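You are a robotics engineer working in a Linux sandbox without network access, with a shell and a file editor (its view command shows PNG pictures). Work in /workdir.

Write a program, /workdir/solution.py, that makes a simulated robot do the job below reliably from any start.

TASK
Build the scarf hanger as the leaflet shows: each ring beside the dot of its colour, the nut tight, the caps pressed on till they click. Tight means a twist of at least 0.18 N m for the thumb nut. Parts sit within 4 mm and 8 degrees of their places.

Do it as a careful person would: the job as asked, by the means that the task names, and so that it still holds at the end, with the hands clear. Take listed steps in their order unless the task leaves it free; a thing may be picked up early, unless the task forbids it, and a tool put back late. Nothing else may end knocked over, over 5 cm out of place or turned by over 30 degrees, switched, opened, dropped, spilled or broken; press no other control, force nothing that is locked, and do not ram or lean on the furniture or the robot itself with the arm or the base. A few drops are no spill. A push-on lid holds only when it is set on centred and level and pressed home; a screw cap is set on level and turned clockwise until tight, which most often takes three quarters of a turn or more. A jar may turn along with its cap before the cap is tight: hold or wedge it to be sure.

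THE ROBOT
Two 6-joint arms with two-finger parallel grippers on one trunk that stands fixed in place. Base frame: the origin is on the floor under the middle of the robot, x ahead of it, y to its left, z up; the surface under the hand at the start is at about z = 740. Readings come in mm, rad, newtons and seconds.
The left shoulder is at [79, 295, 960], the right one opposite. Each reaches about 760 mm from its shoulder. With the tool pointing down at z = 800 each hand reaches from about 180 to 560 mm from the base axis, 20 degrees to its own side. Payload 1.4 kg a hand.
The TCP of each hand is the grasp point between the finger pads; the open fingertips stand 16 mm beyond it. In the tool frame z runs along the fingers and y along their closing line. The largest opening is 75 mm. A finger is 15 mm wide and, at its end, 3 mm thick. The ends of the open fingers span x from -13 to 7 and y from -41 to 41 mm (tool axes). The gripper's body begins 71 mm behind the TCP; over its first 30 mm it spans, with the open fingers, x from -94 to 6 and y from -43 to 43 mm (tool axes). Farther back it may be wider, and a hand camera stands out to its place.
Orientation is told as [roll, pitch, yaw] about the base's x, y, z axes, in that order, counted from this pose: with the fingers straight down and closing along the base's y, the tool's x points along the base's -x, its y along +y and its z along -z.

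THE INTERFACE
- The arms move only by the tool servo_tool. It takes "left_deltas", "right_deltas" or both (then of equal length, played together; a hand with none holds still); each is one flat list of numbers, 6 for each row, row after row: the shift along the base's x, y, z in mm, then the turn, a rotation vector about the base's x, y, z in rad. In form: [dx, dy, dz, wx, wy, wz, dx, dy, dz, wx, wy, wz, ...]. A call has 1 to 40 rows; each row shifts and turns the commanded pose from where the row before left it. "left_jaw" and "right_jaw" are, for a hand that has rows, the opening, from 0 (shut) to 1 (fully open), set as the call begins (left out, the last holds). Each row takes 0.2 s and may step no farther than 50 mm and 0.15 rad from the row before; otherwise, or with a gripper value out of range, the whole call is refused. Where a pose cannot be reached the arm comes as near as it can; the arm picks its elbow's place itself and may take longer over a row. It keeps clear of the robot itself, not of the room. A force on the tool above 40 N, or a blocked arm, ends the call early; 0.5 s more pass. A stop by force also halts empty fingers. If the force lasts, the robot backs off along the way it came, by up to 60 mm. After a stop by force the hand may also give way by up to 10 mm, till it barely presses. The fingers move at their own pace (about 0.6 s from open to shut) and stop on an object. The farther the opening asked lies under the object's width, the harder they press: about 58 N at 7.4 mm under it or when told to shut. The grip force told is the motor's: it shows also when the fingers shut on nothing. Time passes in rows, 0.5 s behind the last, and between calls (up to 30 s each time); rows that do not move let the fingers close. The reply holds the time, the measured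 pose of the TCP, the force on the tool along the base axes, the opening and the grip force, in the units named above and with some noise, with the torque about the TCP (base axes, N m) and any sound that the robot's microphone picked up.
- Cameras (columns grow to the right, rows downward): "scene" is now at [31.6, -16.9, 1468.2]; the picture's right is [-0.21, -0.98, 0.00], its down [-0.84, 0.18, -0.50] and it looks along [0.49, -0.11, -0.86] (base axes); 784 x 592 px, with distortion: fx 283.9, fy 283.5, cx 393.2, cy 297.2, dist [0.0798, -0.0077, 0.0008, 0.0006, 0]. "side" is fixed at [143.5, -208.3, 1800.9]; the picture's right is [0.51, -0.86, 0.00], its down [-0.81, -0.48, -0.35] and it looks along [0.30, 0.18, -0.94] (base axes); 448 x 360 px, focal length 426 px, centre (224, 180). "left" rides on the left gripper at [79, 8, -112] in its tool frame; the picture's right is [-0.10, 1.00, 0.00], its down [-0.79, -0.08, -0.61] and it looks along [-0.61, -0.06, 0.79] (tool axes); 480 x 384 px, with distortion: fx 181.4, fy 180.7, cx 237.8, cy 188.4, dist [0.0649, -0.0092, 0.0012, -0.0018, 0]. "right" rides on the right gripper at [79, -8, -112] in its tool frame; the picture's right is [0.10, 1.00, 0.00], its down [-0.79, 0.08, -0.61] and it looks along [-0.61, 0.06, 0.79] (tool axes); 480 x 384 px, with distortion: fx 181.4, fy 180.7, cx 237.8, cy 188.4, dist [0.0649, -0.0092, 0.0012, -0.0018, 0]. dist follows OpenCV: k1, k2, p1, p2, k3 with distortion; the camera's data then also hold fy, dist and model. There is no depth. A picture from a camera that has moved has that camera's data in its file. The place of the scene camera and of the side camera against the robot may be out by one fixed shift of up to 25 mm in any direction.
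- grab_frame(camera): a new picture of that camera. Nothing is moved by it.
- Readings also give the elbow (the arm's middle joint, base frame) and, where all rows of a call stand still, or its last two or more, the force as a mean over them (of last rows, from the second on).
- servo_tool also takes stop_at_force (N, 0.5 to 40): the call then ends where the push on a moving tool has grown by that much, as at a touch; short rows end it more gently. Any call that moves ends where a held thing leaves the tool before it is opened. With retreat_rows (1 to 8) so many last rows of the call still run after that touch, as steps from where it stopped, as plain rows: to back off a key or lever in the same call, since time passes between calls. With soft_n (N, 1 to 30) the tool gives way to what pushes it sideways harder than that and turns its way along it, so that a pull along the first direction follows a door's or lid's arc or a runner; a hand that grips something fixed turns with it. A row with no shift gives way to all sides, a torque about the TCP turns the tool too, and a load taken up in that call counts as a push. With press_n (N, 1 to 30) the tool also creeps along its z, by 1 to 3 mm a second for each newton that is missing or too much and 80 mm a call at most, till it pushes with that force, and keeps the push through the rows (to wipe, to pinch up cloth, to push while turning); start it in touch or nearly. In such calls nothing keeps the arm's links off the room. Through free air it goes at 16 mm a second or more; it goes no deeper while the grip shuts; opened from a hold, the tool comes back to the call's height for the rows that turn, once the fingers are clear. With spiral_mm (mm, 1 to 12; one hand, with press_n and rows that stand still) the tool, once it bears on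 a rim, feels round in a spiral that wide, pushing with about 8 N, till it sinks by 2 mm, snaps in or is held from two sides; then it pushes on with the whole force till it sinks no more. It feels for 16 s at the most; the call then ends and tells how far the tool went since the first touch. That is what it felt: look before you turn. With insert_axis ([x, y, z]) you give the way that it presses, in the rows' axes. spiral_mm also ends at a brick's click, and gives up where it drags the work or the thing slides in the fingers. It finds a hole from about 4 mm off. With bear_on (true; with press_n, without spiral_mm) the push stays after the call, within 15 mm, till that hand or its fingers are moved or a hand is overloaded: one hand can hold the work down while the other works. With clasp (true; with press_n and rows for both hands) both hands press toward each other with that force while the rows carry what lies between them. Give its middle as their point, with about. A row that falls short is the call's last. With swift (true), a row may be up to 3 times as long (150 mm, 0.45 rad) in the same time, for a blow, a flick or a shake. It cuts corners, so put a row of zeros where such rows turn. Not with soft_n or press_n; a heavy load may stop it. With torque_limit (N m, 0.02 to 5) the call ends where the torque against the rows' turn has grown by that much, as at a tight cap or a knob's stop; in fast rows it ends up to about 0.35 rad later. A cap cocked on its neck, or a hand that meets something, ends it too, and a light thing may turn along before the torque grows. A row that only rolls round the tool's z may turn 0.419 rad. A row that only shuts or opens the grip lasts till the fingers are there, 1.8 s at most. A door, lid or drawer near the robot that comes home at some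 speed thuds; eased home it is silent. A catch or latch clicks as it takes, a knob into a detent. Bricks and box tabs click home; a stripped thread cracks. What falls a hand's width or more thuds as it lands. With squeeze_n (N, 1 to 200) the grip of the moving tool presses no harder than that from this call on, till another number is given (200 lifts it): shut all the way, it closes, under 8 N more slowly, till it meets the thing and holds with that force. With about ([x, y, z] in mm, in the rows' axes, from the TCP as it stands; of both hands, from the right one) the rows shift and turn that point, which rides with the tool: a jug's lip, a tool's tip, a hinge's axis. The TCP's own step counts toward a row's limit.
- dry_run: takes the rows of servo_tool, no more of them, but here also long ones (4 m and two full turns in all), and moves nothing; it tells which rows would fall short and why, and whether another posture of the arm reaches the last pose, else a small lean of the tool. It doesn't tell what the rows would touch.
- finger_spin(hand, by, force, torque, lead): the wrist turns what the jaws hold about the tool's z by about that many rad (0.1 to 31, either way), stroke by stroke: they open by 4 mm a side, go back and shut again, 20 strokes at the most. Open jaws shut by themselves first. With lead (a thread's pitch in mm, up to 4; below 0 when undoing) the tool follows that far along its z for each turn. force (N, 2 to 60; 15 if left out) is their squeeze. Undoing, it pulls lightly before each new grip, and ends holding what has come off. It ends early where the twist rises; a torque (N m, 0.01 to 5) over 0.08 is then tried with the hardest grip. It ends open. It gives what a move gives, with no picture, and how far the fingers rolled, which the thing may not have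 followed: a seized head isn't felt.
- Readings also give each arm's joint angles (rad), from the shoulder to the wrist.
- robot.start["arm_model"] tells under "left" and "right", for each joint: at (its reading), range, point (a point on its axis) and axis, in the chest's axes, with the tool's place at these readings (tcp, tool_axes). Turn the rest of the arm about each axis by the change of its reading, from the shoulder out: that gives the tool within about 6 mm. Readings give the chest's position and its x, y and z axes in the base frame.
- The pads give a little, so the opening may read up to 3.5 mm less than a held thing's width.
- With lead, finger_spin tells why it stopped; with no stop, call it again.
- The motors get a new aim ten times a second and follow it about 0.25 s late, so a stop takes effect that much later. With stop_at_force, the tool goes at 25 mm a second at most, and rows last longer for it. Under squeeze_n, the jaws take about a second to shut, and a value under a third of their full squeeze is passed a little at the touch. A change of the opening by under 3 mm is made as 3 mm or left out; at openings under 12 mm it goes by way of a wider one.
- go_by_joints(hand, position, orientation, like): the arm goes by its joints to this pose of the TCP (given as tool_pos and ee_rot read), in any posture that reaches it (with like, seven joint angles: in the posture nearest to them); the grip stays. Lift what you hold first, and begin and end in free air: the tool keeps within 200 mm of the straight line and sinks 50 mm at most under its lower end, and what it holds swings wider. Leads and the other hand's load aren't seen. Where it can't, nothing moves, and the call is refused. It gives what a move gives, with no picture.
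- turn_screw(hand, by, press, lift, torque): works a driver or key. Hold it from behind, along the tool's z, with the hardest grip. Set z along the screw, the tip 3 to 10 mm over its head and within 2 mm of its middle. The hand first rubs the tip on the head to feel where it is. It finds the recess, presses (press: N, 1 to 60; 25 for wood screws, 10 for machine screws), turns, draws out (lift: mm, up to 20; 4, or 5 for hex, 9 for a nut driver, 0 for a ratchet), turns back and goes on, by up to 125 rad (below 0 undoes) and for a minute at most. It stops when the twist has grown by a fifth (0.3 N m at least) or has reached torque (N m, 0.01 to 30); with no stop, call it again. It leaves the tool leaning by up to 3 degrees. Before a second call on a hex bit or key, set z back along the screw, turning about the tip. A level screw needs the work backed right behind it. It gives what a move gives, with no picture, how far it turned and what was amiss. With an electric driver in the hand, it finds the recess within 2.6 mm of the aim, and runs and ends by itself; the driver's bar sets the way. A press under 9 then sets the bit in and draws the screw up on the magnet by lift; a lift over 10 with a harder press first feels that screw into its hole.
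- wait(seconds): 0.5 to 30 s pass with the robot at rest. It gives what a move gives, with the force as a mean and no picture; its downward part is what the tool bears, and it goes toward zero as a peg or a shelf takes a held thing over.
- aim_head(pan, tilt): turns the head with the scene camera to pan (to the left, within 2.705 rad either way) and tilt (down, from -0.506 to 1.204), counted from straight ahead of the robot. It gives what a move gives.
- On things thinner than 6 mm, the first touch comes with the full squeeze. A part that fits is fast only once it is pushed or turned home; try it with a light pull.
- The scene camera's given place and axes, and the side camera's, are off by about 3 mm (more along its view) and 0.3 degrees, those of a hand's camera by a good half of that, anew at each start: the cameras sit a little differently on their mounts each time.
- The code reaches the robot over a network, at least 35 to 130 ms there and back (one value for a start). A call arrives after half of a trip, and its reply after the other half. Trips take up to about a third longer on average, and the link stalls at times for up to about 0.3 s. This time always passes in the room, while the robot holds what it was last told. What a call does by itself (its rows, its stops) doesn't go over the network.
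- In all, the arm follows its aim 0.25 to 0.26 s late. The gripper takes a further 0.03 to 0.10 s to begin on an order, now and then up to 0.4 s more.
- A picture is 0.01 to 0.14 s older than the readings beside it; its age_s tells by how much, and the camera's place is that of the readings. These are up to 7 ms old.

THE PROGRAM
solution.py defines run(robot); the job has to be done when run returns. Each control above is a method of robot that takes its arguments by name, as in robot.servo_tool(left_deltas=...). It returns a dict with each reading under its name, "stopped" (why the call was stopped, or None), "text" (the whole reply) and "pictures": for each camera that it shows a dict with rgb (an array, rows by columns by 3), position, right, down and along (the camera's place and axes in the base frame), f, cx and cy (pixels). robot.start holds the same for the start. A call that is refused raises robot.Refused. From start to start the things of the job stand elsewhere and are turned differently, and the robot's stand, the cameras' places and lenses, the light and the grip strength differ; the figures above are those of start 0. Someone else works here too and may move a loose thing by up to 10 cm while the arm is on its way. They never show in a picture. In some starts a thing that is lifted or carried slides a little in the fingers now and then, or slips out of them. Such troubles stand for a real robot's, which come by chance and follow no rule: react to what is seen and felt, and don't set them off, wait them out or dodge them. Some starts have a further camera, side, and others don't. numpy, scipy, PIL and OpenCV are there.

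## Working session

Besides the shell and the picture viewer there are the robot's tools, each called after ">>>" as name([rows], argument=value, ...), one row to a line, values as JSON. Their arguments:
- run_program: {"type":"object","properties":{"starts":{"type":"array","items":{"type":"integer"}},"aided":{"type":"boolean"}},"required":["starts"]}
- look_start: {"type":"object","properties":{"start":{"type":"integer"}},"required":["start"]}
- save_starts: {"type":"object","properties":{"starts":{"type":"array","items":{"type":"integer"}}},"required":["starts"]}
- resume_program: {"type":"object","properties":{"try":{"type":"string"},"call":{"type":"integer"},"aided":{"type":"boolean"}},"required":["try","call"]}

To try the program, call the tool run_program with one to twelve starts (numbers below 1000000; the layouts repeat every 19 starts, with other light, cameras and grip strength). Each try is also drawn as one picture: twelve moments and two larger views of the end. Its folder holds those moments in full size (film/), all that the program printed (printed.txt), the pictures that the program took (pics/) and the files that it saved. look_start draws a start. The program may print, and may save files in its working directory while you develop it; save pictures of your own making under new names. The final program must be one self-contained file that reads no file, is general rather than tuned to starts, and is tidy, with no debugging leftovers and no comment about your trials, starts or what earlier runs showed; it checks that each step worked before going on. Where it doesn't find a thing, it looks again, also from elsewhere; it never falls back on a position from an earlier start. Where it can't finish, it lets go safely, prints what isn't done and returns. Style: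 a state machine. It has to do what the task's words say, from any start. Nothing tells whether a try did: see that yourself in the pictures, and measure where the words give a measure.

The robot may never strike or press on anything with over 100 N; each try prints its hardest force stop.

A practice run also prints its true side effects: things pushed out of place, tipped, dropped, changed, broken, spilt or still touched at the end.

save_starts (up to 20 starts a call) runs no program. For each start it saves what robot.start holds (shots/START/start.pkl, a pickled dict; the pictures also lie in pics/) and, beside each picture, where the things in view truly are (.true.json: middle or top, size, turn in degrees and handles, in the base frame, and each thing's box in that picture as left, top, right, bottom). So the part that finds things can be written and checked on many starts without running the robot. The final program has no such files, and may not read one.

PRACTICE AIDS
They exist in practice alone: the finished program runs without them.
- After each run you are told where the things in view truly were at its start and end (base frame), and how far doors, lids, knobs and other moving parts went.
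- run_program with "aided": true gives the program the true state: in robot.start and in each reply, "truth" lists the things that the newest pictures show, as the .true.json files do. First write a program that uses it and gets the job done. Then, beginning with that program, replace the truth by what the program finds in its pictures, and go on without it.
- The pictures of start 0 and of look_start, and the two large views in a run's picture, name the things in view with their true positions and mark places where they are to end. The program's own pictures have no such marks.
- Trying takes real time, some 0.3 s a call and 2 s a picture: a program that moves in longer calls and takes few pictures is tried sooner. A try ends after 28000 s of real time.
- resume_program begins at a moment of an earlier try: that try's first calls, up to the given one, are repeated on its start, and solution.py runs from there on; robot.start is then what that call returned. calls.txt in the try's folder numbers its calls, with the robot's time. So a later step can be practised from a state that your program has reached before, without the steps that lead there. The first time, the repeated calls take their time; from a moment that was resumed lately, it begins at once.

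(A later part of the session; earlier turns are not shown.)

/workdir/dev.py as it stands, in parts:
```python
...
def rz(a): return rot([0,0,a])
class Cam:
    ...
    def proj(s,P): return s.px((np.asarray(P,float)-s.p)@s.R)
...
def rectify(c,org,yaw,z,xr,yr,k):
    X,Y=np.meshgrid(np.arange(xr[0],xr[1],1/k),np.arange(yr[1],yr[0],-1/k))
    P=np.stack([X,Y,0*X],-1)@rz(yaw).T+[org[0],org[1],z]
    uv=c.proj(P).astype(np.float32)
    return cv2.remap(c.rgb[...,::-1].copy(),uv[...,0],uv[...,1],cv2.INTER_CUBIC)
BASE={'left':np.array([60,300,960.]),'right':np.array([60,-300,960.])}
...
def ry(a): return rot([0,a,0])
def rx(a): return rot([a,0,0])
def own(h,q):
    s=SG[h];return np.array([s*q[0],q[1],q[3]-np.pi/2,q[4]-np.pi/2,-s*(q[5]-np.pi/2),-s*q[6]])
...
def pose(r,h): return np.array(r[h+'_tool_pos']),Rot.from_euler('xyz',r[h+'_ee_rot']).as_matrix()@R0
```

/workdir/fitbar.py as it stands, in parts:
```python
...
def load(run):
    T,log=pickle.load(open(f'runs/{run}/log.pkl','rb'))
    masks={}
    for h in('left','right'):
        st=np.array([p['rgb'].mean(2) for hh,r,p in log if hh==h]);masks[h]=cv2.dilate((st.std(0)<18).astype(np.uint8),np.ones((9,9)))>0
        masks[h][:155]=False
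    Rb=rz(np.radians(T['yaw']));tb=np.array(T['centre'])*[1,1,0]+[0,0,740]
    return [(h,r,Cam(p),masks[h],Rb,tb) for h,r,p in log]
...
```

```bash
cd /workdir; cat > fit3.py <<'E'
from dev import *
from scipy.optimize import least_squares
O=pickle.load(open('tmp/true.pkl','rb'))
def frames(h,a):
    R=rz(a[0]);P=[BASE[h]];A=[R[:,2]];p=BASE[h]+R@[20,0,0];P.append(p);A.append(R[:,1]);R=R@ry(a[1]);p=p+R@[0,0,264];P.append(p);A.append(R[:,1])
    R=R@ry(a[2]);p=p+R@[245,0,60];P.append(p);A.append(R[:,1]);R=R@ry(a[3]);p=p+R@[0,0,-74];P+= [p,p];A.append(R[:,0]);R=R@rx(a[4]);A.append(R[:,2]);R=R@rz(a[5])
    return np.array(P),np.array(A),p+R@[-44,0,-166.3]
def feats(o,prev):
    h,r,P,Q=o[:4];a=own(h,r[h+'_joint angles']);Pj,A,t=frames(h,a)
    J=np.vstack([np.cross(A,t-Pj).T,A.T])
    sk=lambda v:np.array([[0,-v[2],v[1]],[v[2],0,-v[0]],[-v[1],v[0],0]])
    F={}
    F['q']=J
    F['toolT']=np.vstack([Q,np.zeros((3,3))]);F['toolR']=np.vstack([np.zeros((3,3)),Q])
    F['baseT']=np.vstack([np.eye(3),np.zeros((3,3))]);F['baseR']=np.vstack([-sk(P-BASE[h]),np.eye(3)]);F['yaw']=F['baseR'][:,2:]
    F['worldR']=np.vstack([np.zeros((3,3)),np.eye(3)])
    com=[(Pj[1]+Pj[2])/2,(Pj[2]+Pj[3])/2,(Pj[3]+Pj[4])/2,(Pj[4]+t)/2];m=[1.3,1.,.4,.9]
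    tau=np.array([sum(mm*np.cross(c-Pj[j],[0,0,-9.81e-3])@A[j] for k,(c,mm) in enumerate(zip(com,m)) if k>=min(j-1,3)) for j in range(6)])
    F['grav']=(J*tau)[:,1:4]
    pa=own(h,prev[1][h+'_joint angles']);F['back']=J*np.tanh((a-pa)/.02)
    F['gain']=J*(a-[0,.6,0,-.8,0,0])
    F['sin']=np.hstack([J*np.sin(a),J*np.cos(a)])
    return F
for names in (['baseT','yaw','q'],['baseT','yaw','q','toolT'],['baseT','yaw','q','toolT','toolR'],['baseT','yaw','q','toolT','toolR','grav'],['baseT','yaw','q','toolT','toolR','back'],['baseT','yaw','q','toolT','toolR','gain'],['baseT','yaw','q','toolT','toolR','gain','back'],['baseT','yaw','q','toolT','toolR','gain','back','grav'],['baseT','yaw','worldR','toolT','toolR']):
    print(names)
    for k in range(4):
        A=[];b=[]
        for i in range(k*28+1,k*28+28):
            o=O[i]
            if o[6]<130: continue
            F=feats(o,O[i-1]);W=np.array([1,1,1,200,200,200.])
            A.append(W[:,None]*np.hstack([F[n] for n in names]));b.append(W*np.r_[o[4]-o[2],Rot.from_matrix(o[5]@o[3].T).as_rotvec()])
        A=np.vstack(A);b=np.concatenate(b)
        sc=np.concatenate([[3. if n[-1]=='T' else .03]*F[n].shape[1] for n in names])
        x=np.linalg.solve((A*sc).T@(A*sc)+np.eye(len(sc))*.2,(A*sc).T@b)*sc;r=(b-A@x).reshape(-1,6)/W
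        print('  ',r[:,:3].std(0),np.degrees(r[:,3:].std(0)),np.where(sc>1,x,np.degrees(x)).round(1) if len(names) in(3,5,7) else '')
E
python3 fit3.py
```

```text
['baseT', 'yaw', 'q']
   [0.73 0.94 0.52] [0.18 0.22 0.1 ] [-4.3  3.2  3.3  0.1  0.4  0.5  0.1 -2.  -2.6 -2.7]
   [1.21 1.18 0.59] [0.21 0.25 0.15] [-4.4  4.   4.2  0.4  0.2  0.8 -0.  -1.4 -2.3 -0.1]
   [0.88 0.73 0.43] [0.17 0.24 0.1 ] [ 6.2 -0.8  3.3 -0.1 -0.2 -0.2  1.   0.1  1.4 -1.4]
   [0.9  0.98 0.52] [0.15 0.28 0.11] [ 9.8 -2.9  4.   0.  -0.6  0.7 -0.1  1.9  2.1  0.5]
['baseT', 'yaw', 'q', 'toolT']
   [0.51 0.74 0.41] [0.17 0.22 0.1 ] 
   [0.57 0.68 0.47] [0.21 0.26 0.15] 
   [0.57 0.65 0.35] [0.16 0.24 0.1 ] 
   [0.41 0.68 0.36] [0.13 0.29 0.11] 
['baseT', 'yaw', 'q', 'toolT', 'toolR']
   [0.51 0.68 0.39] [0.17 0.2  0.1 ] [-3.7  2.7  0.8  0.1  0.5  0.6 -0.  -1.9 -2.6 -1.5  0.8  0.4 -3.1  0.  -0.2  1.2]
   [0.55 0.61 0.44] [0.22 0.15 0.15] [-3.6  4.4  2.6  0.2  0.2  1.  -0.2 -1.1 -2.5 -0.   1.8  1.9 -2.5 -0.4 -0.2 -0.2]
   [0.57 0.64 0.35] [0.17 0.23 0.1 ] [ 5.5 -1.7 -1.1 -0.1 -0.2  0.1  0.6  0.3  1.2 -0.7  0.1  0.8 -4.6 -0.1 -0.1  0.8]
   [0.42 0.67 0.39] [0.14 0.25 0.12] [ 8.5 -0.6 -0.5 -0.4 -0.4  1.2 -0.5  2.   2.   0.4  0.4 -0.2 -6.1 -0.2 -0.  -0.4]
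['baseT', 'yaw', 'q', 'toolT', 'toolR', 'grav']
   [0.49 0.54 0.33] [0.11 0.21 0.1 ] 
   [0.35 0.51 0.29] [0.14 0.18 0.15] 
   [0.55 0.57 0.29] [0.11 0.22 0.1 ] 
   [0.44 0.66 0.36] [0.12 0.2  0.12] 
['baseT', 'yaw', 'q', 'toolT', 'toolR', 'back']
   [0.36 0.41 0.33] [0.15 0.21 0.08] 
   [0.43 0.44 0.42] [0.22 0.14 0.08] 
   [0.51 0.47 0.31] [0.16 0.23 0.07] 
   [0.48 0.47 0.37] [0.15 0.23 0.08] 
['baseT', 'yaw', 'q', 'toolT', 'toolR', 'gain']
   [0.46 0.53 0.33] [0.12 0.2  0.09] 
   [0.36 0.44 0.29] [0.14 0.14 0.12] 
   [0.56 0.5  0.29] [0.13 0.22 0.1 ] 
   [0.45 0.51 0.38] [0.12 0.2  0.11] 
['baseT', 'yaw', 'q', 'toolT', 'toolR', 'gain', 'back']
   [0.39 0.39 0.3 ] [0.11 0.2  0.07] [-3.5  2.1 -0.1  0.3  0.5  0.1  0.1 -1.5 -2.6 -1.5  0.6  0.3 -1.3  0.  -0.2  1.3  0.2 -0.  -0.4 -0.6 -0.  -0.  -0.1  0.   0.   0.  -0.  -0. ]
   [0.29 0.28 0.31] [0.14 0.14 0.08] [-3.3  4.  -2.1  0.2  0.4  0.1 -0.8  0.5 -2.4 -0.2  1.2  2.1  1.2 -0.3 -0.2 -0.3 -0.2  0.7 -0.2 -1.3 -1.1 -0.  -0.1 -0.  -0.   0.   0.  -0. ]
   [0.53 0.46 0.29] [0.13 0.22 0.08] [ 5.5 -2.1 -2.  -0.2 -0.  -0.4  0.6  0.7  1.3 -0.7 -0.3  0.7 -2.5 -0.1 -0.   0.8 -0.   0.  -0.4 -0.7 -0.   0.  -0.1 -0.   0.   0.  -0.  -0.1]
   [0.47 0.42 0.38] [0.12 0.2  0.08] [ 9.1 -1.3 -0.7 -0.3 -0.5  0.6 -0.6  2.7  2.   0.2 -0.  -0.1 -2.5 -0.1 -0.1 -0.5 -0.  -0.1 -0.4 -0.9 -0.5 -0.  -0.1 -0.  -0.  -0.  -0.  -0. ]
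['baseT', 'yaw', 'q', 'toolT', 'toolR', 'gain', 'back', 'grav']
   [0.39 0.37 0.29] [0.1  0.2  0.07] 
   [0.29 0.28 0.3 ] [0.14 0.14 0.08] 
   [0.52 0.45 0.29] [0.12 0.21 0.08] 
   [0.47 0.44 0.36] [0.12 0.19 0.08] 
['baseT', 'yaw', 'worldR', 'toolT', 'toolR']
   [0.74 0.72 2.04] [0.28 0.46 0.44] [ 0.2 -2.1 -2.5 -0.3 -2.4  0.5  0.6  0.4  0.4 -3.5  0.5  0.   2.9]
   [0.58 0.61 1.63] [0.16 0.31 0.25] [ 1.4  2.1 -2.3  0.1 -1.5 -1.5 -0.1  0.6  1.9 -0.6 -0.1 -0.4 -0.4]
   [0.71 0.95 0.96] [0.16 0.32 0.15] [ 1.7 -0.4 -4.9  0.3  1.3  0.1 -0.1  0.3  2.1 -4.7 -0.3 -0.   1.7]
   [0.65 1.69 1.68] [0.44 0.3  0.34] [ 1.7 -0.5 -7.5 -0.7  0.3  2.8 -0.3  2.4 -0.9 -7.9 -0.4  0.5 -1.2]
```

```bash
cd /workdir; python3 - <<'E'
from dev import *
# fingers drawn onto their inner planes (tool frame)
rows=[]
for h in('left','right'):
    ims=[]
    for sy in(-37.5,37.5):
        acc=0
        for s in range(19):
            d=pickle.load(open(f'shots/{s}/start.pkl','rb'));c=Cam(d['pictures'][h]);P,Q=pose(d,h)
            X,Z=np.meshgrid(np.arange(-35,20,.15),np.arange(-30,25,.15))
            uv=c.proj(np.stack([X,0*X+sy,Z],-1)@Q.T+P).astype(np.float32)
            acc=acc+cv2.remap(c.rgb[...,::-1].copy(),uv[...,0],uv[...,1],cv2.INTER_CUBIC).astype(float)/19
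        im=np.clip(acc*1.5,0,255).astype(np.uint8)
        for x in range(-30,20,10): cv2.line(im,(int((x+35)/.15),0),(int((x+35)/.15),999),(0,255,0) if x else (0,0,255),1)
        for z in range(-30,30,10): cv2.line(im,(0,int((z+30)/.15)),(999,int((z+30)/.15)),(0,255,0) if z else (0,0,255),1)
        ims.append(im)
    rows+=ims
    M=[]
    for s in range(19):
        d=pickle.load(open(f'shots/{s}/start.pkl','rb'));c=Cam(d['pictures'][h]);P,Q=pose(d,h)
        M.append(np.r_[Q.T@(c.p-P),np.degrees(Rot.from_matrix(Q.T@c.R).as_rotvec()),c.K[0,0],c.K[0,2],c.K[1,2],c.d[0]])
    print(h,np.mean(M,0),np.std(M,0))
cv2.imwrite('tmp/a.png',np.hstack(rows))
E
```

```text
left [  79.04    7.72 -112.37  -28.45  -31.37   91.77  181.4   237.8   188.4     0.06] [0.93 0.85 0.19 0.07 0.07 0.05 0.   0.   0.   0.  ]
right [  78.93   -7.73 -111.22  -30.57  -27.72   81.1   181.4   237.8   188.4     0.06] [0.34 0.33 0.21 0.08 0.06 0.05 0.   0.   0.   0.  ]
```

View /workdir/tmp/a.png

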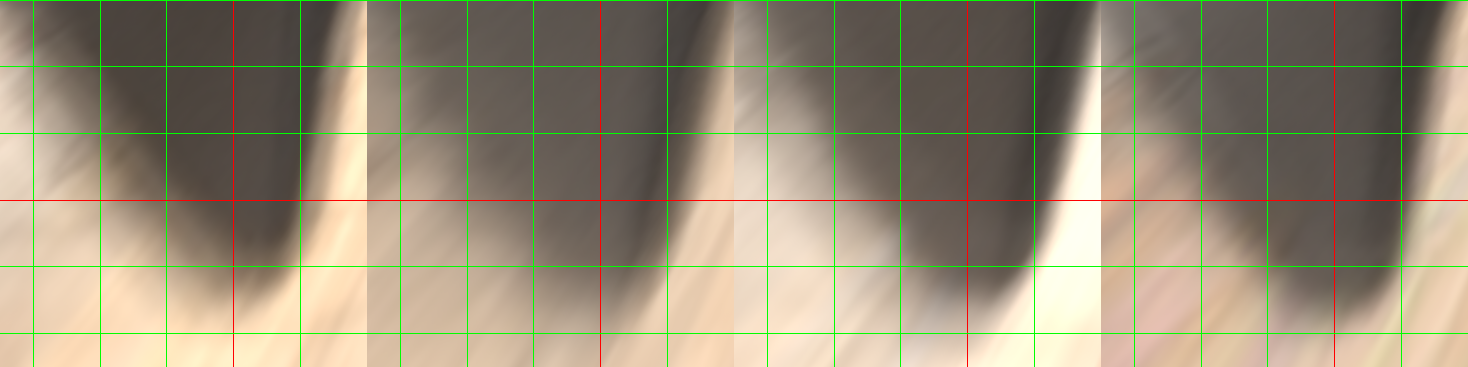

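```bash
cd /workdir; cat > fit4.py <<'E'
exec(open('fit3.py').read().split('for names in')[0])
for names in (['baseT','q','toolT','toolR','grav','back'],):
    for k in range(4):
        A=[];b=[]
        for i in range(k*28+1,k*28+28):
            o=O[i]
            if o[6]<150: continue
            F=feats(o,O[i-1]);W=np.array([1,1,1,200,200,200.])
            A.append(W[:,None]*np.hstack([F[n] for n in names]));b.append(W*np.r_[o[4]-o[2],Rot.from_matrix(o[5]@o[3].T).as_rotvec()])
        A=np.vstack(A);b=np.concatenate(b)
        sc=np.concatenate([[dict(baseT=8,toolT=2.5,q=.04,toolR=.004,grav=.01,back=.002)[n]]*F[n].shape[1] for n in names])
        C=np.linalg.inv((A*sc).T@(A*sc)+np.eye(len(sc))*.2);x=C@(A*sc).T@b*sc;r=(b-A@x).reshape(-1,6)/W
        print('  ',r[:,:3].std(0),np.degrees(r[:,3:].std(0)),np.where(sc>1,x,np.degrees(x)).round(2),'\n      sd',np.where(sc>1,1,57.3)*np.sqrt(np.diag(C)*.2)*sc)
E
python3 fit4.py; python3 - <<'E'
from dev import *
ims=[]
for s in range(19):
    d=pickle.load(open(f'shots/{s}/start.pkl','rb'));c=Cam(d['pictures']['scene'])
    im=rectify(c,(0,0),-np.pi/2,740,(-700,700),(150,950),1/3)
    for x in range(200,1000,100): cv2.line(im,(0,(950-x)//3),(12,(950-x)//3),(0,255,255),1);cv2.putText(im,str(x),(14,(950-x)//3+4),0,.35,(0,255,255))
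    cv2.putText(im,str(s),(420,25),0,.8,(0,255,255),2);ims.append(im)
    P,Q=pose(d,'left');c=Cam(d['pictures']['left']);print(Q.T@(c.p-P),end='')
cv2.imwrite('tmp/a.png',np.vstack([np.hstack([ims[j] for j in g]) for g in ((0,1,2),(4,6,8),(10,13,18))]))
E
```

```text
   [0.39 0.37 0.29] [0.07 0.14 0.08] [-4.5   2.36  0.42  0.71 -0.15 -0.42 -1.58 -2.56 -2.82  0.45 -0.85 -0.73  0.06 -0.12  0.03  0.04  0.1   0.4  -0.08  0.04  0.02  0.03 -0.03 -0.03] 
      sd [0.8  0.47 1.56 0.08 0.4  0.39 0.25 0.05 0.24 0.18 0.25 0.72 0.05 0.05 0.23 0.03 0.09 0.11 0.01 0.02 0.02 0.02 0.02 0.03]
   [0.27 0.32 0.32] [0.15 0.16 0.08] [-3.18  4.09 -1.44  0.45 -0.65 -0.03  0.26 -2.44  0.09  1.12  2.53  0.46 -0.36 -0.25 -0.02  0.11 -0.16  0.91 -0.11 -0.   -0.03 -0.03 -0.01 -0.03] 
      sd [0.72 0.42 1.66 0.09 0.33 0.34 0.32 0.05 0.24 0.2  0.27 0.93 0.05 0.05 0.23 0.02 0.09 0.17 0.02 0.03 0.02 0.03 0.02 0.03]
   [0.4  0.47 0.24] [0.1  0.09 0.07] [ 4.78 -2.55 -1.73 -0.14 -1.05  0.22  0.65  1.37 -1.61 -0.32 -0.2  -1.86  0.01 -0.    0.02  0.07  0.08  0.33 -0.06 -0.01 -0.01  0.   -0.06 -0.03] 
      sd [0.9  0.56 2.16 0.09 0.51 0.49 0.32 0.06 0.25 0.19 0.26 0.89 0.05 0.05 0.23 0.03 0.11 0.14 0.01 0.02 0.02 0.02 0.02 0.03]
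   [0.5  0.47 0.36] [0.12 0.2  0.08] [ 8.52 -1.64  0.41 -0.81  0.58 -0.84  2.44  1.99  0.74  0.05  0.46 -2.38 -0.17 -0.07 -0.02  0.03  0.03  0.57 -0.08 -0.02 -0.02 -0.02 -0.03 -0.  ] 
      sd [0.7  0.56 1.9  0.09 0.42 0.42 0.3  0.06 0.24 0.2  0.28 0.75 0.05 0.06 0.23 0.02 0.09 0.12 0.01 0.02 0.02 0.03 0.02 0.03]
[  77.55    6.88 -112.02][  79.99    7.4  -112.58][  79.24    9.2  -112.42][  79.88    6.84 -112.54][  80.      7.18 -112.48][  79.76    7.33 -112.57][  77.79    7.4  -112.02][  79.88    6.99 -112.31][  77.55    7.63 -112.22][  77.88    8.82 -112.34][  79.99    7.55 -112.17][  79.46    6.63 -112.51][  80.46    8.02 -112.33][  78.8     6.64 -112.61][  79.69    7.04 -112.51][  78.21    9.16 -112.44][  79.02    8.58 -112.37][  78.53    8.76 -112.57][  78.09    8.68 -112.02]
```

View /workdir/tmp/a.png

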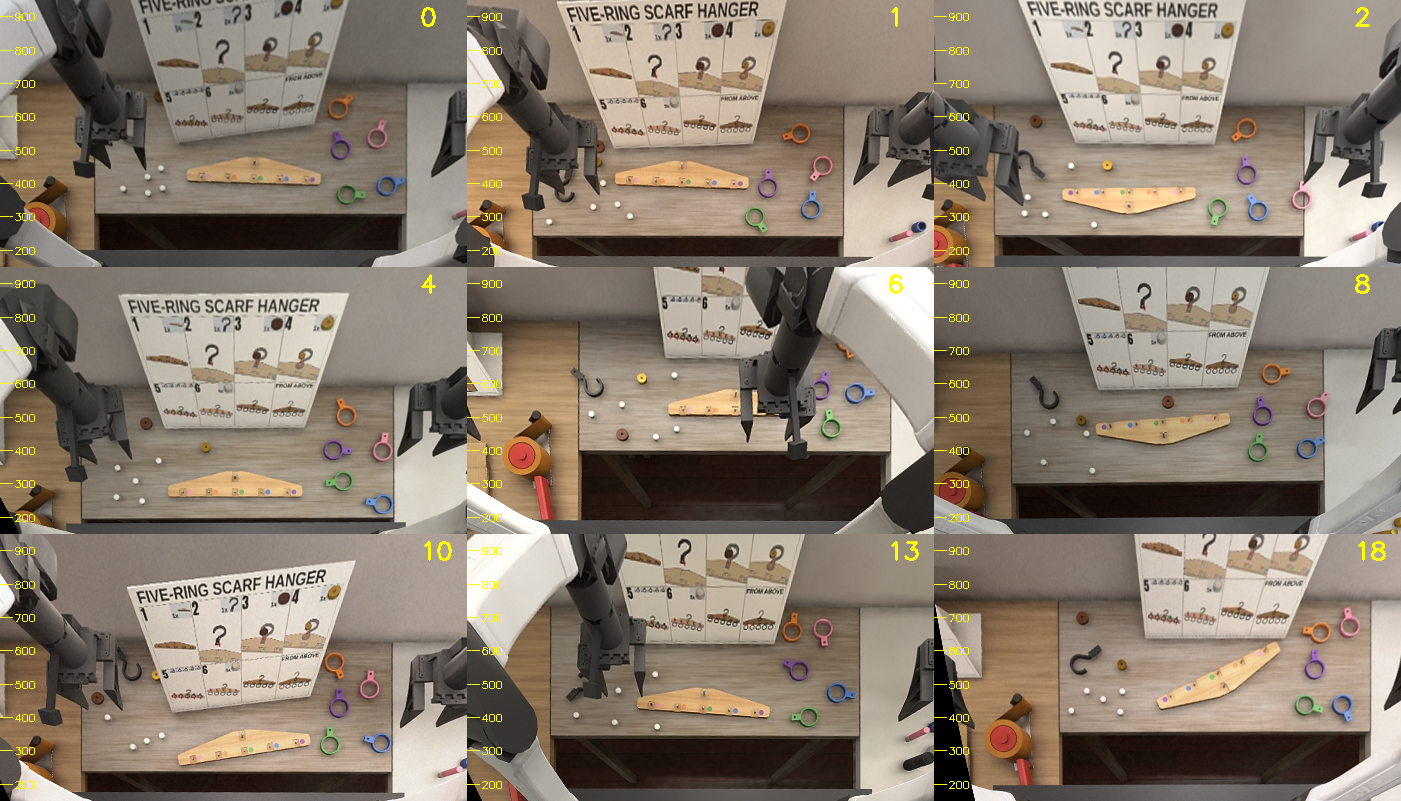

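```bash
cd /workdir; mkdir -p src; cat > src/a_geom.py <<'E'
"""Builds the five-ring scarf hanger. Lengths are in mm, angles in rad, poses are 4 x 4 matrices."""
import cv2
import numpy as np
from scipy.ndimage import map_coordinates
from scipy.spatial.transform import Rotation

TABLE = 740.0
HANDS = ("left", "right")
UP = np.array([0.0, 0.0, 1.0])
TOOL_DOWN = np.diag([-1.0, 1.0, -1.0])


class Trouble(Exception):
    """A step went wrong in a way that another attempt may mend."""


# ---------------------------------------------------------------- geometry

def turn(axis, angle):
    """Rotation matrices about axis 0, 1 or 2."""
    angle = np.asarray(angle, float)
    i, j = (axis + 1) % 3, (axis + 2) % 3
    R = np.zeros(angle.shape + (3, 3))
    R[..., axis, axis] = 1
    R[..., i, i] = R[..., j, j] = np.cos(angle)
    R[..., j, i] = np.sin(angle)
    R[..., i, j] = -np.sin(angle)
    return R


def pose(R, p):
    p = np.asarray(p, float)
    T = np.zeros(np.broadcast_shapes(R.shape[:-2], p.shape[:-1]) + (4, 4))
    T[..., :3, :3], T[..., :3, 3], T[..., 3, 3] = R, p, 1
    return T


def flat(x, y, yaw=0.0, z=TABLE):
    """The pose of a thing that lies level."""
    return pose(turn(2, yaw), np.stack(np.broadcast_arrays(x, y, z), -1))


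def yaw_of(T):
    return np.arctan2(T[..., 1, 0], T[..., 0, 0])


def levelled(T, z=TABLE):
    return flat(T[0, 3], T[1, 3], yaw_of(T), z)


def raised(T, height):
    T = T.copy()
    T[..., 2, 3] += height
    return T


def carry(T, points):
    """Points of T's frame in the outer frame."""
    return np.asarray(points, float) @ np.swapaxes(T[..., :3, :3], -1, -2) + T[..., None, :3, 3]


def nudged(T, step):
    """T shifted by step[:3] and turned about its own origin by step[3:], in the outer frame's axes."""
    return pose(Rotation.from_rotvec(step[3:6]).as_matrix() @ T[:3, :3], T[:3, 3] + step[:3])


def gap(A, B):
    """The step that nudges B onto A."""
    spin = Rotation.from_matrix(A[..., :3, :3] @ np.swapaxes(B[..., :3, :3], -1, -2)).as_rotvec()
    return np.concatenate([A[..., :3, 3] - B[..., :3, 3], spin], -1)


def wrapped(angle):
    return (angle + np.pi) % (2 * np.pi) - np.pi


inv = np.linalg.inv
norm = np.linalg.norm


# ---------------------------------------------------------------- kinematics

ARM_BASE = {"left": np.array([60.0, 300.0, 960.0]), "right": np.array([60.0, -300.0, 960.0])}
LINKS = np.array([[20, 0, 0], [0, 0, 264], [245, 0, 60], [0, 0, -74], [0, 0, 0], [-44, 0, -166.3]])
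JOINT_AXES = (2, 1, 1, 1, 0, 2)
JOINT_LOW = np.array([-2.0, -1.0, -1.15, -3.0, -1.4, -1.95])
JOINT_HIGH = np.array([2.0, 1.9, 1.38, -0.12, 1.4, 1.95])


def forward(hand, joints):
    """The tool's pose and the ends of the links, for any array of joint angles."""
    R, p, ends = np.eye(3), ARM_BASE[hand], []
    for i, axis in enumerate(JOINT_AXES):
        R = R @ turn(axis, joints[..., i])
        p = p + R @ LINKS[i]
        ends.append(p)
    return pose(R @ TOOL_DOWN, p), np.stack(ends, -2)


def inverse(hand, T):
    """Joint angles for any array of tool poses; beyond its reach the elbow comes out straight."""
    wrist = T[..., :3, 3] + T[..., :3, :3] @ LINKS[5] - ARM_BASE[hand]
    swing = np.arctan2(wrist[..., 1], wrist[..., 0])
    M = turn(2, -swing) @ T[..., :3, :3] @ TOOL_DOWN
    pitch = np.arctan2(M[..., 0, 2], M[..., 2, 2])
    out = np.hypot(wrist[..., 0], wrist[..., 1]) - LINKS[0, 0] - LINKS[3, 2] * np.sin(pitch)
    up = wrist[..., 2] - LINKS[3, 2] * np.cos(pitch)
    upper, fore, span = norm(LINKS[1]), norm(LINKS[2]), np.hypot(out, up)
    shoulder = np.arctan2(out, up) - np.arccos(np.clip((upper**2 + span**2 - fore**2) / (2 * upper * span), -1, 1))
    elbow = np.arccos(np.clip((span**2 - upper**2 - fore**2) / (2 * upper * fore), -1, 1))
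    elbow = elbow - np.arctan2(LINKS[2, 0], LINKS[2, 2])
    return np.stack([swing, shoulder, elbow, pitch - shoulder - elbow,
                     np.arcsin(np.clip(-M[..., 1, 2], -1, 1)), np.arctan2(M[..., 1, 0], M[..., 1, 1])], -1)


def joint_room(joints):
    """How far the joints are from their nearest limit."""
    return np.minimum(joints - JOINT_LOW, JOINT_HIGH - joints).min(-1)


class Calibration:
    """What lies between an arm's readings and its true pose: joint offsets, a shift of the base,
    sag under its own weight, and the seat of the camera on the hand."""
    SPREAD = np.r_[[0.012] * 3, [0.04] * 3, [8.0] * 3, [0.004, 0.004, 0.006], [2.0] * 3, [0.004] * 3]

    def __init__(self, hand):
        self.hand = hand
        self.values = np.zeros(len(self.SPREAD))

    def true_tool(self, read):
        joints = inverse(self.hand, read)
        ends = forward(self.hand, joints)[1]
        out = norm(ends[..., :2] - ARM_BASE[self.hand][:2], axis=-1)
        levers = (out[..., 3:].mean(-1, keepdims=True) - out[..., :3]) / [300, 200, 50]
        joints = joints + self.values[:6]
        joints[..., 1:4] += (self.values[9:12] + SAG) * levers
        T = forward(self.hand, joints)[0]
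        T[..., :3, 3] += self.values[6:9]
        return T

    def read_tool(self, true):
        read = true
        for _ in range(6):
            read = nudged(read, gap(true, self.true_tool(read)))
        return read

    def camera_seat(self):
        return nudged(np.eye(4), self.values[12:18])


SAG = np.array([0.005, 0.002, 0.004])
E
cat > src/b_view.py <<'E'


# ---------------------------------------------------------------- pictures

class View:
    """A picture with its lens and the best known pose of its camera."""

    def __init__(self, picture):
        self.rgb = np.asarray(picture["rgb"], np.float32)
        u, _, v = np.linalg.svd(np.array([picture["right"], picture["down"], picture["along"]], float).T)
        self.pose = pose(u @ v, picture["position"])
        self.focal = np.array([picture["f"], picture.get("fy", picture["f"])])
        self.centre = np.array([picture["cx"], picture["cy"]])
        self.dist = np.array(picture.get("dist", np.zeros(5)), float)
        self.hidden = np.zeros(self.rgb.shape[:2], np.uint8)

    def project(self, points):
        c = (np.asarray(points, float) - self.pose[:3, 3]) @ self.pose[:3, :3]
        depth = np.maximum(c[..., 2], np.maximum(0.45 * np.hypot(c[..., 0], c[..., 1]), 1e-6))
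        x, y = c[..., 0] / depth, c[..., 1] / depth
        k1, k2, p1, p2 = self.dist[:4]
        r = x * x + y * y
        g = 1 + k1 * r + k2 * r * r
        bent = [x * g + 2 * p1 * x * y + p2 * (r + 2 * x * x), y * g + p1 * (r + 2 * y * y) + 2 * p2 * x * y]
        return np.stack(bent, -1) * self.focal + self.centre

    def rays(self, pixels):
        K = np.array([[self.focal[0], 0, self.centre[0]], [0, self.focal[1], self.centre[1]], [0, 0, 1]])
        xy = cv2.undistortPoints(np.asarray(pixels, float).reshape(-1, 1, 2), K, self.dist).reshape(-1, 2)
        return np.c_[xy, np.ones(len(xy))] @ self.pose[:3, :3].T

    def shows(self, pixels, border=3):
        """Which pixels lie in the picture and are not hidden."""
        rows, cols = self.hidden.shape
        u, v = np.round(pixels[..., 0]).astype(int), np.round(pixels[..., 1]).astype(int)
        inside = (u >= border) & (u < cols - border) & (v >= border) & (v < rows - border)
        return inside & (self.hidden[v.clip(0, rows - 1), u.clip(0, cols - 1)] == 0)

    def hide(self, points, margin=2):
        """Marks what lies behind the convex hull of these points."""
        hull = cv2.convexHull(np.round(self.project(points)).astype(np.int32))
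        cv2.fillConvexPoly(self.hidden, hull, 1)
        cv2.polylines(self.hidden, [hull], True, 1, 2 * margin + 1)

    def colours(self, pixels):
        at = [pixels[..., 1], pixels[..., 0]]
        return np.stack([map_coordinates(self.rgb[..., k], at, order=1, mode="nearest") for k in range(3)], -1)


# An outline has one row for each sample of an edge: its place (x, y), its outward normal (2), the
# wall that stands on it (foot z, top z, rounding at the foot, rounding at the top) and the tint (3)
# that grows from the outside to the inside.

def line(a, b, count, wall, tint):
    """Samples along a straight edge that has the thing on its left."""
    a, b = np.array(a, float), np.array(b, float)
    along = (b - a) / norm(b - a)
    places = a + (b - a) * ((np.arange(count) + 0.5) / count)[:, None]
    return np.c_[places, np.tile(np.r_[along[1], -along[0], wall, tint], (count, 1))]


def arc(centre, radius, count, wall, tint, span=(0, 360), hollow=False):
    """Samples along a round edge; a hollow one has the thing on its outside."""
    angles = np.radians(span[0] + (span[1] - span[0]) * (np.arange(count) + 0.5) / count)
    out = np.c_[np.cos(angles), np.sin(angles)]
    return np.c_[centre + radius * out, -out if hollow else out, np.tile(np.r_[wall, tint], (count, 1))]


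def mark(z):
    """The wall of a flat mark or of a sharp rim."""
    return z, z, 0, 0


def silhouette(outline, T, eye):
    """The points of an outline that bound the thing as seen from eye, and their outward normals."""
    local_eye = carry(inv(T), [eye])[0]
    out = np.c_[outline[:, 2:4], np.zeros(len(outline))]
    foot, top, foot_round, top_round = outline[:, 4:8].T
    points = np.c_[outline[:, :2], top]
    normals = np.cross(np.cross(UP, out), local_eye - points)
    normals /= norm(normals, axis=1, keepdims=True)
    far = normals[:, 2] > 0
    points[:, 2] = np.where(far, top - top_round, foot + foot_round)
    points += np.where(far, top_round, foot_round)[:, None] * (normals - out)
    return carry(T, points), normals @ T[:3, :3].T


def find_edges(view, points, normals, tints, reach):
    """Seeks each edge within reach pixels across its expected place. Gives which were in view, how far
    off each was found, how strong it was, and the pixels that it shifts for each mm of the point."""
    pixels = view.project(points)
    slopes = np.stack([view.project(points + 0.1 * axis) - pixels for axis in np.eye(3)], -1) / 0.1
    along = np.einsum("nij,nj->ni", slopes, np.cross(normals, points - view.pose[:3, 3]))
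    along /= norm(along, axis=1, keepdims=True) + 1e-9
    across = along[:, ::-1] * [1, -1]
    across *= np.sign(np.einsum("ni,nij,nj->n", across, slopes, normals))[:, None]
    half = 2 if reach < 4 else 4
    steps = 0.5 * np.arange(-int(2 * reach) - half - 1, int(2 * reach) + half + 2)
    grid = pixels[:, None, None] + across[:, None, None] * steps[:, None, None]
    grid = grid + along[:, None, None] * np.array([[-0.9], [0], [0.9]])
    profile = np.einsum("nsak,nk->ns", view.colours(grid), tints) / 3
    profile = cv2.GaussianBlur(profile, (5, 1), 1.0, borderType=cv2.BORDER_REPLICATE)
    drop, steps = profile[:, :-2 * half] - profile[:, 2 * half:], steps[half:-half]
    best = np.argmax(drop[:, 1:-1] * np.exp(-0.5 * (steps[1:-1] / reach) ** 2), 1) + 1
    before, peak, after = (drop[np.arange(len(best)), best + k] for k in (-1, 0, 1))
    offsets = steps[best] + 0.25 * np.clip((before - after) / np.minimum(before - 2 * peak + after, -1e-9), -2, 2)
    strength = np.where((peak >= before) & (peak >= after), peak, 0)
    return view.shows(pixels), offsets, strength, np.einsum("ni,nij->nj", across, slopes)


class Fit:
    """An outline fitted to the edges in a picture, from an expected pose with the given spread.

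    The seventh unknown is the swelling of the outline by blur, in pixels."""
    EDGE_NOISE, SWELL, FAINT = 0.35, 0.25, 0.03

    def __init__(self, view, outline, expected, spread, reaches=(6, 4, 2.5, 1.5, 1.5), begin=None):
        self.pose, self.swell = expected if begin is None else begin, 0.0
        prior = np.diag(np.r_[spread, self.SWELL] ** -2.0)
        for reach in reaches:
            points, normals = silhouette(outline, self.pose, view.pose[:3, 3])
            self.seen, offsets, strength, slopes = find_edges(view, points, normals, outline[:, 8:], reach)
            found = self.seen & (strength > self.FAINT)
            J = np.c_[slopes, np.cross(points - self.pose[:3, 3], slopes), np.ones(len(points))]
            pull = prior @ np.r_[gap(expected, self.pose), 0]
            noise, step = max(self.EDGE_NOISE, reach / 5), np.r_[np.zeros(6), self.swell]
            for scale in (3, 1.5, 1, 1, 1):
                weights = found / ((scale * noise) ** 2 + (offsets - J @ step) ** 2)
                self.information = (J.T * weights) @ J
                step = np.linalg.solve(self.information + prior, J.T @ (weights * offsets) + pull)
            self.pose, self.swell = nudged(self.pose, step), step[6]
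        self.misses = offsets - J @ step
        self.agree = found & (np.abs(self.misses) < 0.8)
        self.count = int(self.agree.sum())
        self.share = self.count / max(self.seen.sum(), 1)
E
cat > colours.py <<'E'
from dev import *
import glob
# colours relative to the table, in the start pictures
def samp(c,P):
    u=c.proj(P);u=np.round(u).astype(int);H,W=c.rgb.shape[:2]
    if (u<0).any() or (u[:,0]>=W).any() or (u[:,1]>=H).any(): return None
    return np.median(c.rgb[u[:,1],u[:,0]].astype(float),0)
from fitbar import load
V=load('004_start10')+load('004_start14');poses=pickle.load(open('tmp/poses.pkl','rb'))
for i in range(0,112,4):
    h,r,c,mask,Rb,tb=V[i];R,t=poses[i];c.R=R.T;c.p=-R.T@t
    X,Y=np.meshgrid(np.arange(-200,200,5),np.r_[-70:-45:3,45:80:3]);u=c.proj(np.stack([X,Y,0*X],-1)).reshape(-1,2);u=u[(u>0).all(1)&(u[:,0]<479)&(u[:,1]<165)].astype(int)
    if len(u)<30: continue
    tab=np.median(c.rgb[u[:,1],u[:,0]],0)
    X,Y=np.meshgrid(np.arange(-150,150,5),np.r_[-10:0:3]);u=c.proj(np.stack([X,Y,0*X+12],-1)).reshape(-1,2);u=u[(u>0).all(1)&(u[:,0]<479)&(u[:,1]<165)].astype(int)
    b=np.median(c.rgb[u[:,1],u[:,0]],0) if len(u) else np.zeros(3)
    print(i,h,tab,tab/tab[1],b/tab)
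E
python3 colours.py
```

```text
0 left [151. 139. 125.] [1.09 1.   0.9 ] [1.52 1.41 1.2 ]
4 left [158. 146. 132.] [1.08 1.   0.9 ] [1.38 1.28 1.06]
8 left [147. 137. 124.] [1.07 1.   0.91] [1.51 1.31 1.06]
12 left [146. 133. 118.] [1.1  1.   0.89] [1.43 1.32 1.09]
16 left [151. 138. 123.] [1.09 1.   0.89] [1.45 1.35 1.12]
20 left [139. 128. 115.] [1.09 1.   0.9 ] [1.27 1.11 0.87]
24 left [155. 141. 126.] [1.1  1.   0.89] [1.41 1.3  1.07]
28 right [195. 166. 142.] [1.17 1.   0.86] [1.31 1.28 1.06]
32 right [173. 146. 123.] [1.18 1.   0.84] [1.36 1.25 1.02]
36 right [166. 139. 114.] [1.19 1.   0.82] [1.44 1.3  1.06]
40 right [164. 137. 113.] [1.2  1.   0.82] [1.39 1.25 1.01]
44 right [154. 129. 107.] [1.19 1.   0.83] [1.47 1.31 1.06]
48 right [155. 130. 107.] [1.19 1.   0.82] [1.39 1.24 1.  ]
52 right [159. 136. 117.] [1.17 1.   0.86] [1.39 1.26 1.01]
56 left [132. 118. 106.] [1.12 1.   0.9 ] [1.22 1.06 0.81]
60 left [119. 105.  93.] [1.13 1.   0.89] [1.6  1.42 1.11]
64 left [114.  100.   87.5] [1.14 1.   0.88] [1.57 1.4  1.11]
68 left [131. 116. 103.] [1.13 1.   0.89] [1.37 1.22 0.97]
72 left [127. 114. 103.] [1.11 1.   0.9 ] [1.25 1.08 0.82]
76 left [128. 114. 103.] [1.12 1.   0.9 ] [1.36 1.18 0.9 ]
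80 left [131. 115. 100.] [1.14 1.   0.87] [1.57 1.4  1.12]
84 right [120. 109. 100.] [1.1  1.   0.92] [1.43 1.27 1.  ]
88 right [120. 110. 101.] [1.09 1.   0.92] [1.34 1.16 0.91]
92 right [105.  96.  88.] [1.09 1.   0.92] [1.43 1.24 0.97]
96 right [96. 85. 76.] [1.13 1.   0.89] [1.53 1.36 1.08]
100 right [109. 100.  92.] [1.09 1.   0.92] [1.38 1.2  0.93]
104 right [105.  94.  85.] [1.12 1.   0.9 ] [1.44 1.28 1.  ]
108 right [101.  90.  81.] [1.12 1.   0.9 ] [1.58 1.4  1.1 ]
```

```bash
cd /workdir; cat > exp_base.py <<'E'

import pickle
np.set_printoptions(precision=2,suppress=True,linewidth=170)
class X:
    def __init__(s,robot,h):
        s.robot,s.h=robot,h;s.take(robot.start);s.aim=s.read;s.log=[]
    def take(s,r):
        s.r=r;s.read=pose(Rotation.from_euler('xyz',r[s.h+'_ee_rot']).as_matrix()@TOOL_DOWN,r[s.h+'_tool_pos']);s.F=np.array(r[s.h+'_ft_force']);s.w=r[s.h+'_grip_width']
    def go(s,T,still=2,step=30,jaw=None,**k):
        g=gap(T,s.aim);n=int(max(norm(g[:3])/step,norm(g[3:])/.12))+1
        if jaw is not None: k[s.h+'_jaw']=jaw/75
        r=s.robot.servo_tool(**{s.h+'_deltas':[float(x) for x in list(g/n)*n+[0]*6*still]},**k);s.take(r);s.aim=s.read if r['stopped'] else T
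        s.log.append(('go',s.aim,s.read,{k:v for k,v in r.items() if k!='truth'}));return r
    def snap(s,tag=''):
        g=s.robot.grab_frame(camera=s.h);s.log.append(('pic',tag,s.read,s.w,g['pictures'][s.h],g.get('truth')));return g
def tool(h,p,pitch=0,yaw=0):
    a=np.arctan2(*(np.array(p)-ARM_BASE[h])[1::-1])
    return pose(turn(2,a)@turn(1,-np.radians(pitch))@turn(2,np.radians(yaw))@TOOL_DOWN,p)
E
cat > exp1.py <<'E'
def run(robot):
    L,R=X(robot,'left'),X(robot,'right')
    L.go(tool('left',(400,100,830)))
    for d in [(0,0,-10),(0,0,0),(0,0,0),(.5,0,0),(.5,0,0),(.5,0,0),(.5,0,0),(.5,0,0),(.5,0,0),(-.5,0,0),(-.5,0,0),(-1,0,0),(-1,0,0),(-1,0,0),(0,1,0),(0,1,0),(0,1,0),(0,1,0),(0,-1,0),(0,-1,0),(0,-1,0),(0,-1,0),(0,0,-2),(0,0,-2),(0,0,-2),(0,0,-2),(0,0,-2),(0,0,2),(0,0,2),(0,0,2),(0,0,2)]:
        L.go(nudged(L.aim,np.r_[d,0,0,0]));print(d,gap(L.read,L.aim)[:3],np.degrees(inverse('left',L.read)-inverse('left',L.aim)),L.F)
    L.go(tool('left',(400,250,850)))
    for tag,c in(('hook',(603,378)),('disc',(455,393)),('nut',(540,289)),('cap',(468,260))):
        for pitch,yaw,back,z in(((30,0,0,785),(25,50,0,790),(25,-50,10,790),(30,10,-40,800)) if c[0]>500 else ((0,0,0,775),(0,70,0,780),(10,-70,0,775),(0,0,-50,775),(30,20,0,775))):
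            T=tool('left',(c[0]-back,c[1],z),pitch,yaw);print(tag,joint_room(inverse('left',T)).round(2),end=' ')
            L.go(T);L.snap(tag)
    L.go(tool('left',(350,300,900)))
    R.go(tool('right',(350,-300,900)))
    for pitch,yaw,back,z in((0,0,0,775),(0,70,0,780),(10,-70,0,775),(0,0,-50,775),(30,20,0,775),(0,90,-30,775)):
        R.go(tool('right',(396-back,-277,z),pitch,yaw));R.snap('ring')
    R.go(tool('right',(480,-400,900)))
    R.go(tool('right',(600,-440,900),70,0),jaw=0)
    R.go(nudged(R.aim,np.r_[120,0,0,0,0,0]),stop_at_force=8);print('wall',R.read[:3,3],R.F,R.r['stopped'])
    if not R.r['stopped']: R.go(nudged(R.aim,np.r_[50,0,0,0,0,0]),stop_at_force=8);print('wall',R.read[:3,3],R.F,R.r['stopped'])
    R.go(nudged(R.aim,np.r_[-80,0,0,0,0,0]))
    pickle.dump((L.log,R.log),open('log.pkl','wb'))
E
cat src/a_geom.py exp_base.py exp1.py > solution.py
```

```text
(no output)
```

>>> run_program(starts=[14], aided=true)

```text
start 14: the program ran to its end; ended at 140 s after 87 calls; force stops 0; side effects: none; picture: runs/005_start14/film.png
truly, at the start (base frame, mm): hanger bar middle [440.0, -3.0, 755.0], turned -90.0 degrees; hanger ring middle [484.0, -406.0, 746.0], turned 9.0 degrees; hanger ring middle [609.0, -337.0, 746.0], turned -119.0 degrees; hanger ring middle [396.0, -277.0, 746.0], turned 19.0 degrees; hanger ring middle [369.0, -402.0, 746.0], turned -150.0 degrees; hanger ring middle [497.0, -303.0, 746.0], turned -86.0 degrees; hanger hook middle [603.0, 378.0, 746.0], turned 63.0 degrees; clamp disc middle [455.0, 393.0, 744.0], turned -165.0 degrees; thumb nut middle [540.0, 289.0, 746.0], turned 11.0 degrees; ring cap middle [359.0, 172.0, 747.0], turned 24.0 degrees; ring cap middle [566.0, 238.0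, 747.0], turned -81.0 degrees; ring cap middle [343.0, 338.0, 747.0], turned 68.0 degrees; ring cap middle [468.0, 260.0, 747.0], turned 81.0 degrees; ring cap middle [349.0, 425.0, 747.0], turned -90.0 degrees; red tape gun middle [224.0, 584.0, 769.0], turned 10.0 degrees; leaflet middle [625.0, -21.0, 888.0], turned -94.0 degrees
truly, at the end (base frame, mm): hanger bar middle [440.0, -3.0, 755.0], turned -90.0 degrees; hanger ring middle [484.0, -406.0, 746.0], turned 9.0 degrees; hanger ring middle [609.0, -337.0, 746.0], turned -119.0 degrees; hanger ring middle [400.0, -276.0, 746.0], turned 41.0 degrees; hanger ring middle [369.0, -402.0, 746.0], turned -150.0 degrees; hanger ring middle [497.0, -303.0, 746.0], turned -86.0 degrees; hanger hook middle [603.0, 378.0, 746.0], turned 63.0 degrees; clamp disc middle [455.0, 393.0, 744.0], turned -165.0 degrees; thumb nut middle [540.0, 289.0, 746.0], turned 11.0 degrees; ring cap middle [359.0, 172.0, 747.0], turned 24.0 degrees; ring cap middle [566.0, 238.0, 747.0], turned -81.0 degrees; ring cap middle [343.0, 338.0, 747.0], turned 68.0 degrees; ring cap middle [468.0, 260.0, 747.0], turned 81.0 degrees; ring cap middle [349.0, 425.0, 747.0], turned -90.0 degrees; red tape gun middle [224.0, 584.0, 769.0], turned 10.0 degrees; lip balm middle [290.0, -625.0, 772.0], turned -90.0 degrees
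] [-0.   -0.1  -0.16  0.09 -0.11 -0.01] [-0.4  0.5  1.2]
(0.5, 0, 0) [ 0.  -0.6  0.9] [-0.03 -0.18  0.07 -0.06 -0.11  0.01] [-0.3  0.8  0.3]
(0.5, 0, 0) [ 0.4 -1.   0.4] [-0.04 -0.02 -0.1  -0.05 -0.12  0.03] [-0.7  0.3 -0.3]
(0.5, 0, 0) [-0.1 -1.   0.4] [-0.08 -0.11  0.07 -0.13 -0.12  0.06] [-1.1  0.7  0.1]
(-0.5, 0, 0) [ 0.4 -1.   0.4] [-0.04 -0.02 -0.1  -0.05 -0.12  0.03] [ 0.1 -0.3 -0.4]
(-0.5, 0, 0) [ 0.9 -1.   0.4] [-0.01  0.08 -0.27  0.02 -0.12 -0.  ] [-1.2  0.9  0.1]
(-1, 0, 0) [ 1.7 -1.3  0.4] [ 0.01  0.27 -0.6   0.16 -0.11 -0.02] [-0.2 -0.4 -0.1]
(-1, 0, 0) [ 0.7 -0.2 -1.6] [ 0.07  0.46 -0.4   0.11 -0.11 -0.08] [ 0.2  0.5 -0.8]
(-1, 0, 0) [ 0.4  0.3 -2.2] [ 0.1   0.51 -0.32  0.09 -0.11 -0.12] [ 0.6 -0.7 -1.4]
(0, 1, 0) [ 0.4 -0.7 -2.2] [-0.01  0.62 -0.52  0.18 -0.11 -0.01] [ 1.7 -1.7  0.4]
(0, 1, 0) [-0.4 -0.4 -2.2] [-0.04  0.55 -0.37  0.22 -0.11 -0.04] [ 1.1 -0.3 -0.5]
(0, 1, 0) [-0.1 -0.9 -2.2] [-0.06  0.66 -0.56  0.3  -0.11  0.1 ] [ 1.4 -0.6 -0.7]
(0, 1, 0) [-0.5 -1.1 -2.2] [-0.11  0.72 -0.64  0.44 -0.11  0.15] [ 1.1 -1.   0.2]
(0, -1, 0) [-0.5 -0.2 -2.2] [-0.01  0.62 -0.47  0.36 -0.11 -0.  ] [ 0.9 -0.8 -0.2]
(0, -1, 0) [-0.7  0.2 -2.3] [ 0.02  0.55 -0.32  0.28 -0.11 -0.03] [-0.5 -0.4 -0.5]
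(0, -1, 0) [ 0.2 -0.2 -1.2] [ 0.03  0.39 -0.35  0.19 -0.11 -0.05] [-0.2  0.7 -0.4]
(0, -1, 0) [ 0.2  0.8 -1.2] [ 0.15  0.28 -0.16  0.11 -0.11 -0.16] [-0.3  0.3  0.8]
(0, 0, -2) [0.7 0.2 0.7] [ 0.11  0.05 -0.26  0.21 -0.11 -0.18] [-0.9 -0.4  0. ]
(0, 0, -2) [ 1.4 -0.5  1.7] [ 0.07  0.   -0.45  0.28 -0.11 -0.15] [ 0.  -0.1 -0.1]
(0, 0, -2) [ 1.5 -0.8  2.4] [ 0.05 -0.01 -0.61  0.44 -0.11 -0.12] [0.  0.9 0.7]
(0, 0, -2) [ 1.4 -0.4  1.6] [ 0.08 -0.   -0.42  0.25 -0.11 -0.16] [-0.6 -1.   0.9]
(0, 0, -2) [ 1.3 -0.5  2.3] [ 0.07 -0.08 -0.46  0.36 -0.11 -0.14] [0.7 0.3 0.2]
(0, 0, 2) [ 1.1 -0.4  0.4] [ 0.06  0.05 -0.21 -0.01 -0.11 -0.14] [ 0.1 -0.1  0.1]
(0, 0, 2) [ 0.8 -0.2 -1. ] [ 0.07  0.26 -0.22 -0.04 -0.11 -0.09] [-1.1  1.  -0.1]
(0, 0, 2) [ 0.4  0.1 -1.8] [ 0.08  0.45 -0.31  0.1  -0.11 -0.1 ] [-0.2 -0.2 -0.1]
(0, 0, 2) [-0.6  0.1 -3.8] [ 0.01  0.6  -0.06 -0.13 -0.11 -0.08] [-3.8  2.1 -1. ]
hook 0.84 hook 0.78 hook 0.86 hook 0.45 disc 0.58 disc 0.65 disc 0.83 disc 0.38 disc 0.83 nut 1.19 nut 1.14 nut 1.15 nut 1.04 cap 0.57 cap 0.64 cap 0.83 cap 0.35 cap 0.85 wall [ 680.1 -441.5  902.8] [-0.8 -0.5 -0.5] stopped in row 4 (right hand): the force on the tool changed by as much as was asked; the commanded pose now lies on the row's line, as far along as the tool got
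```

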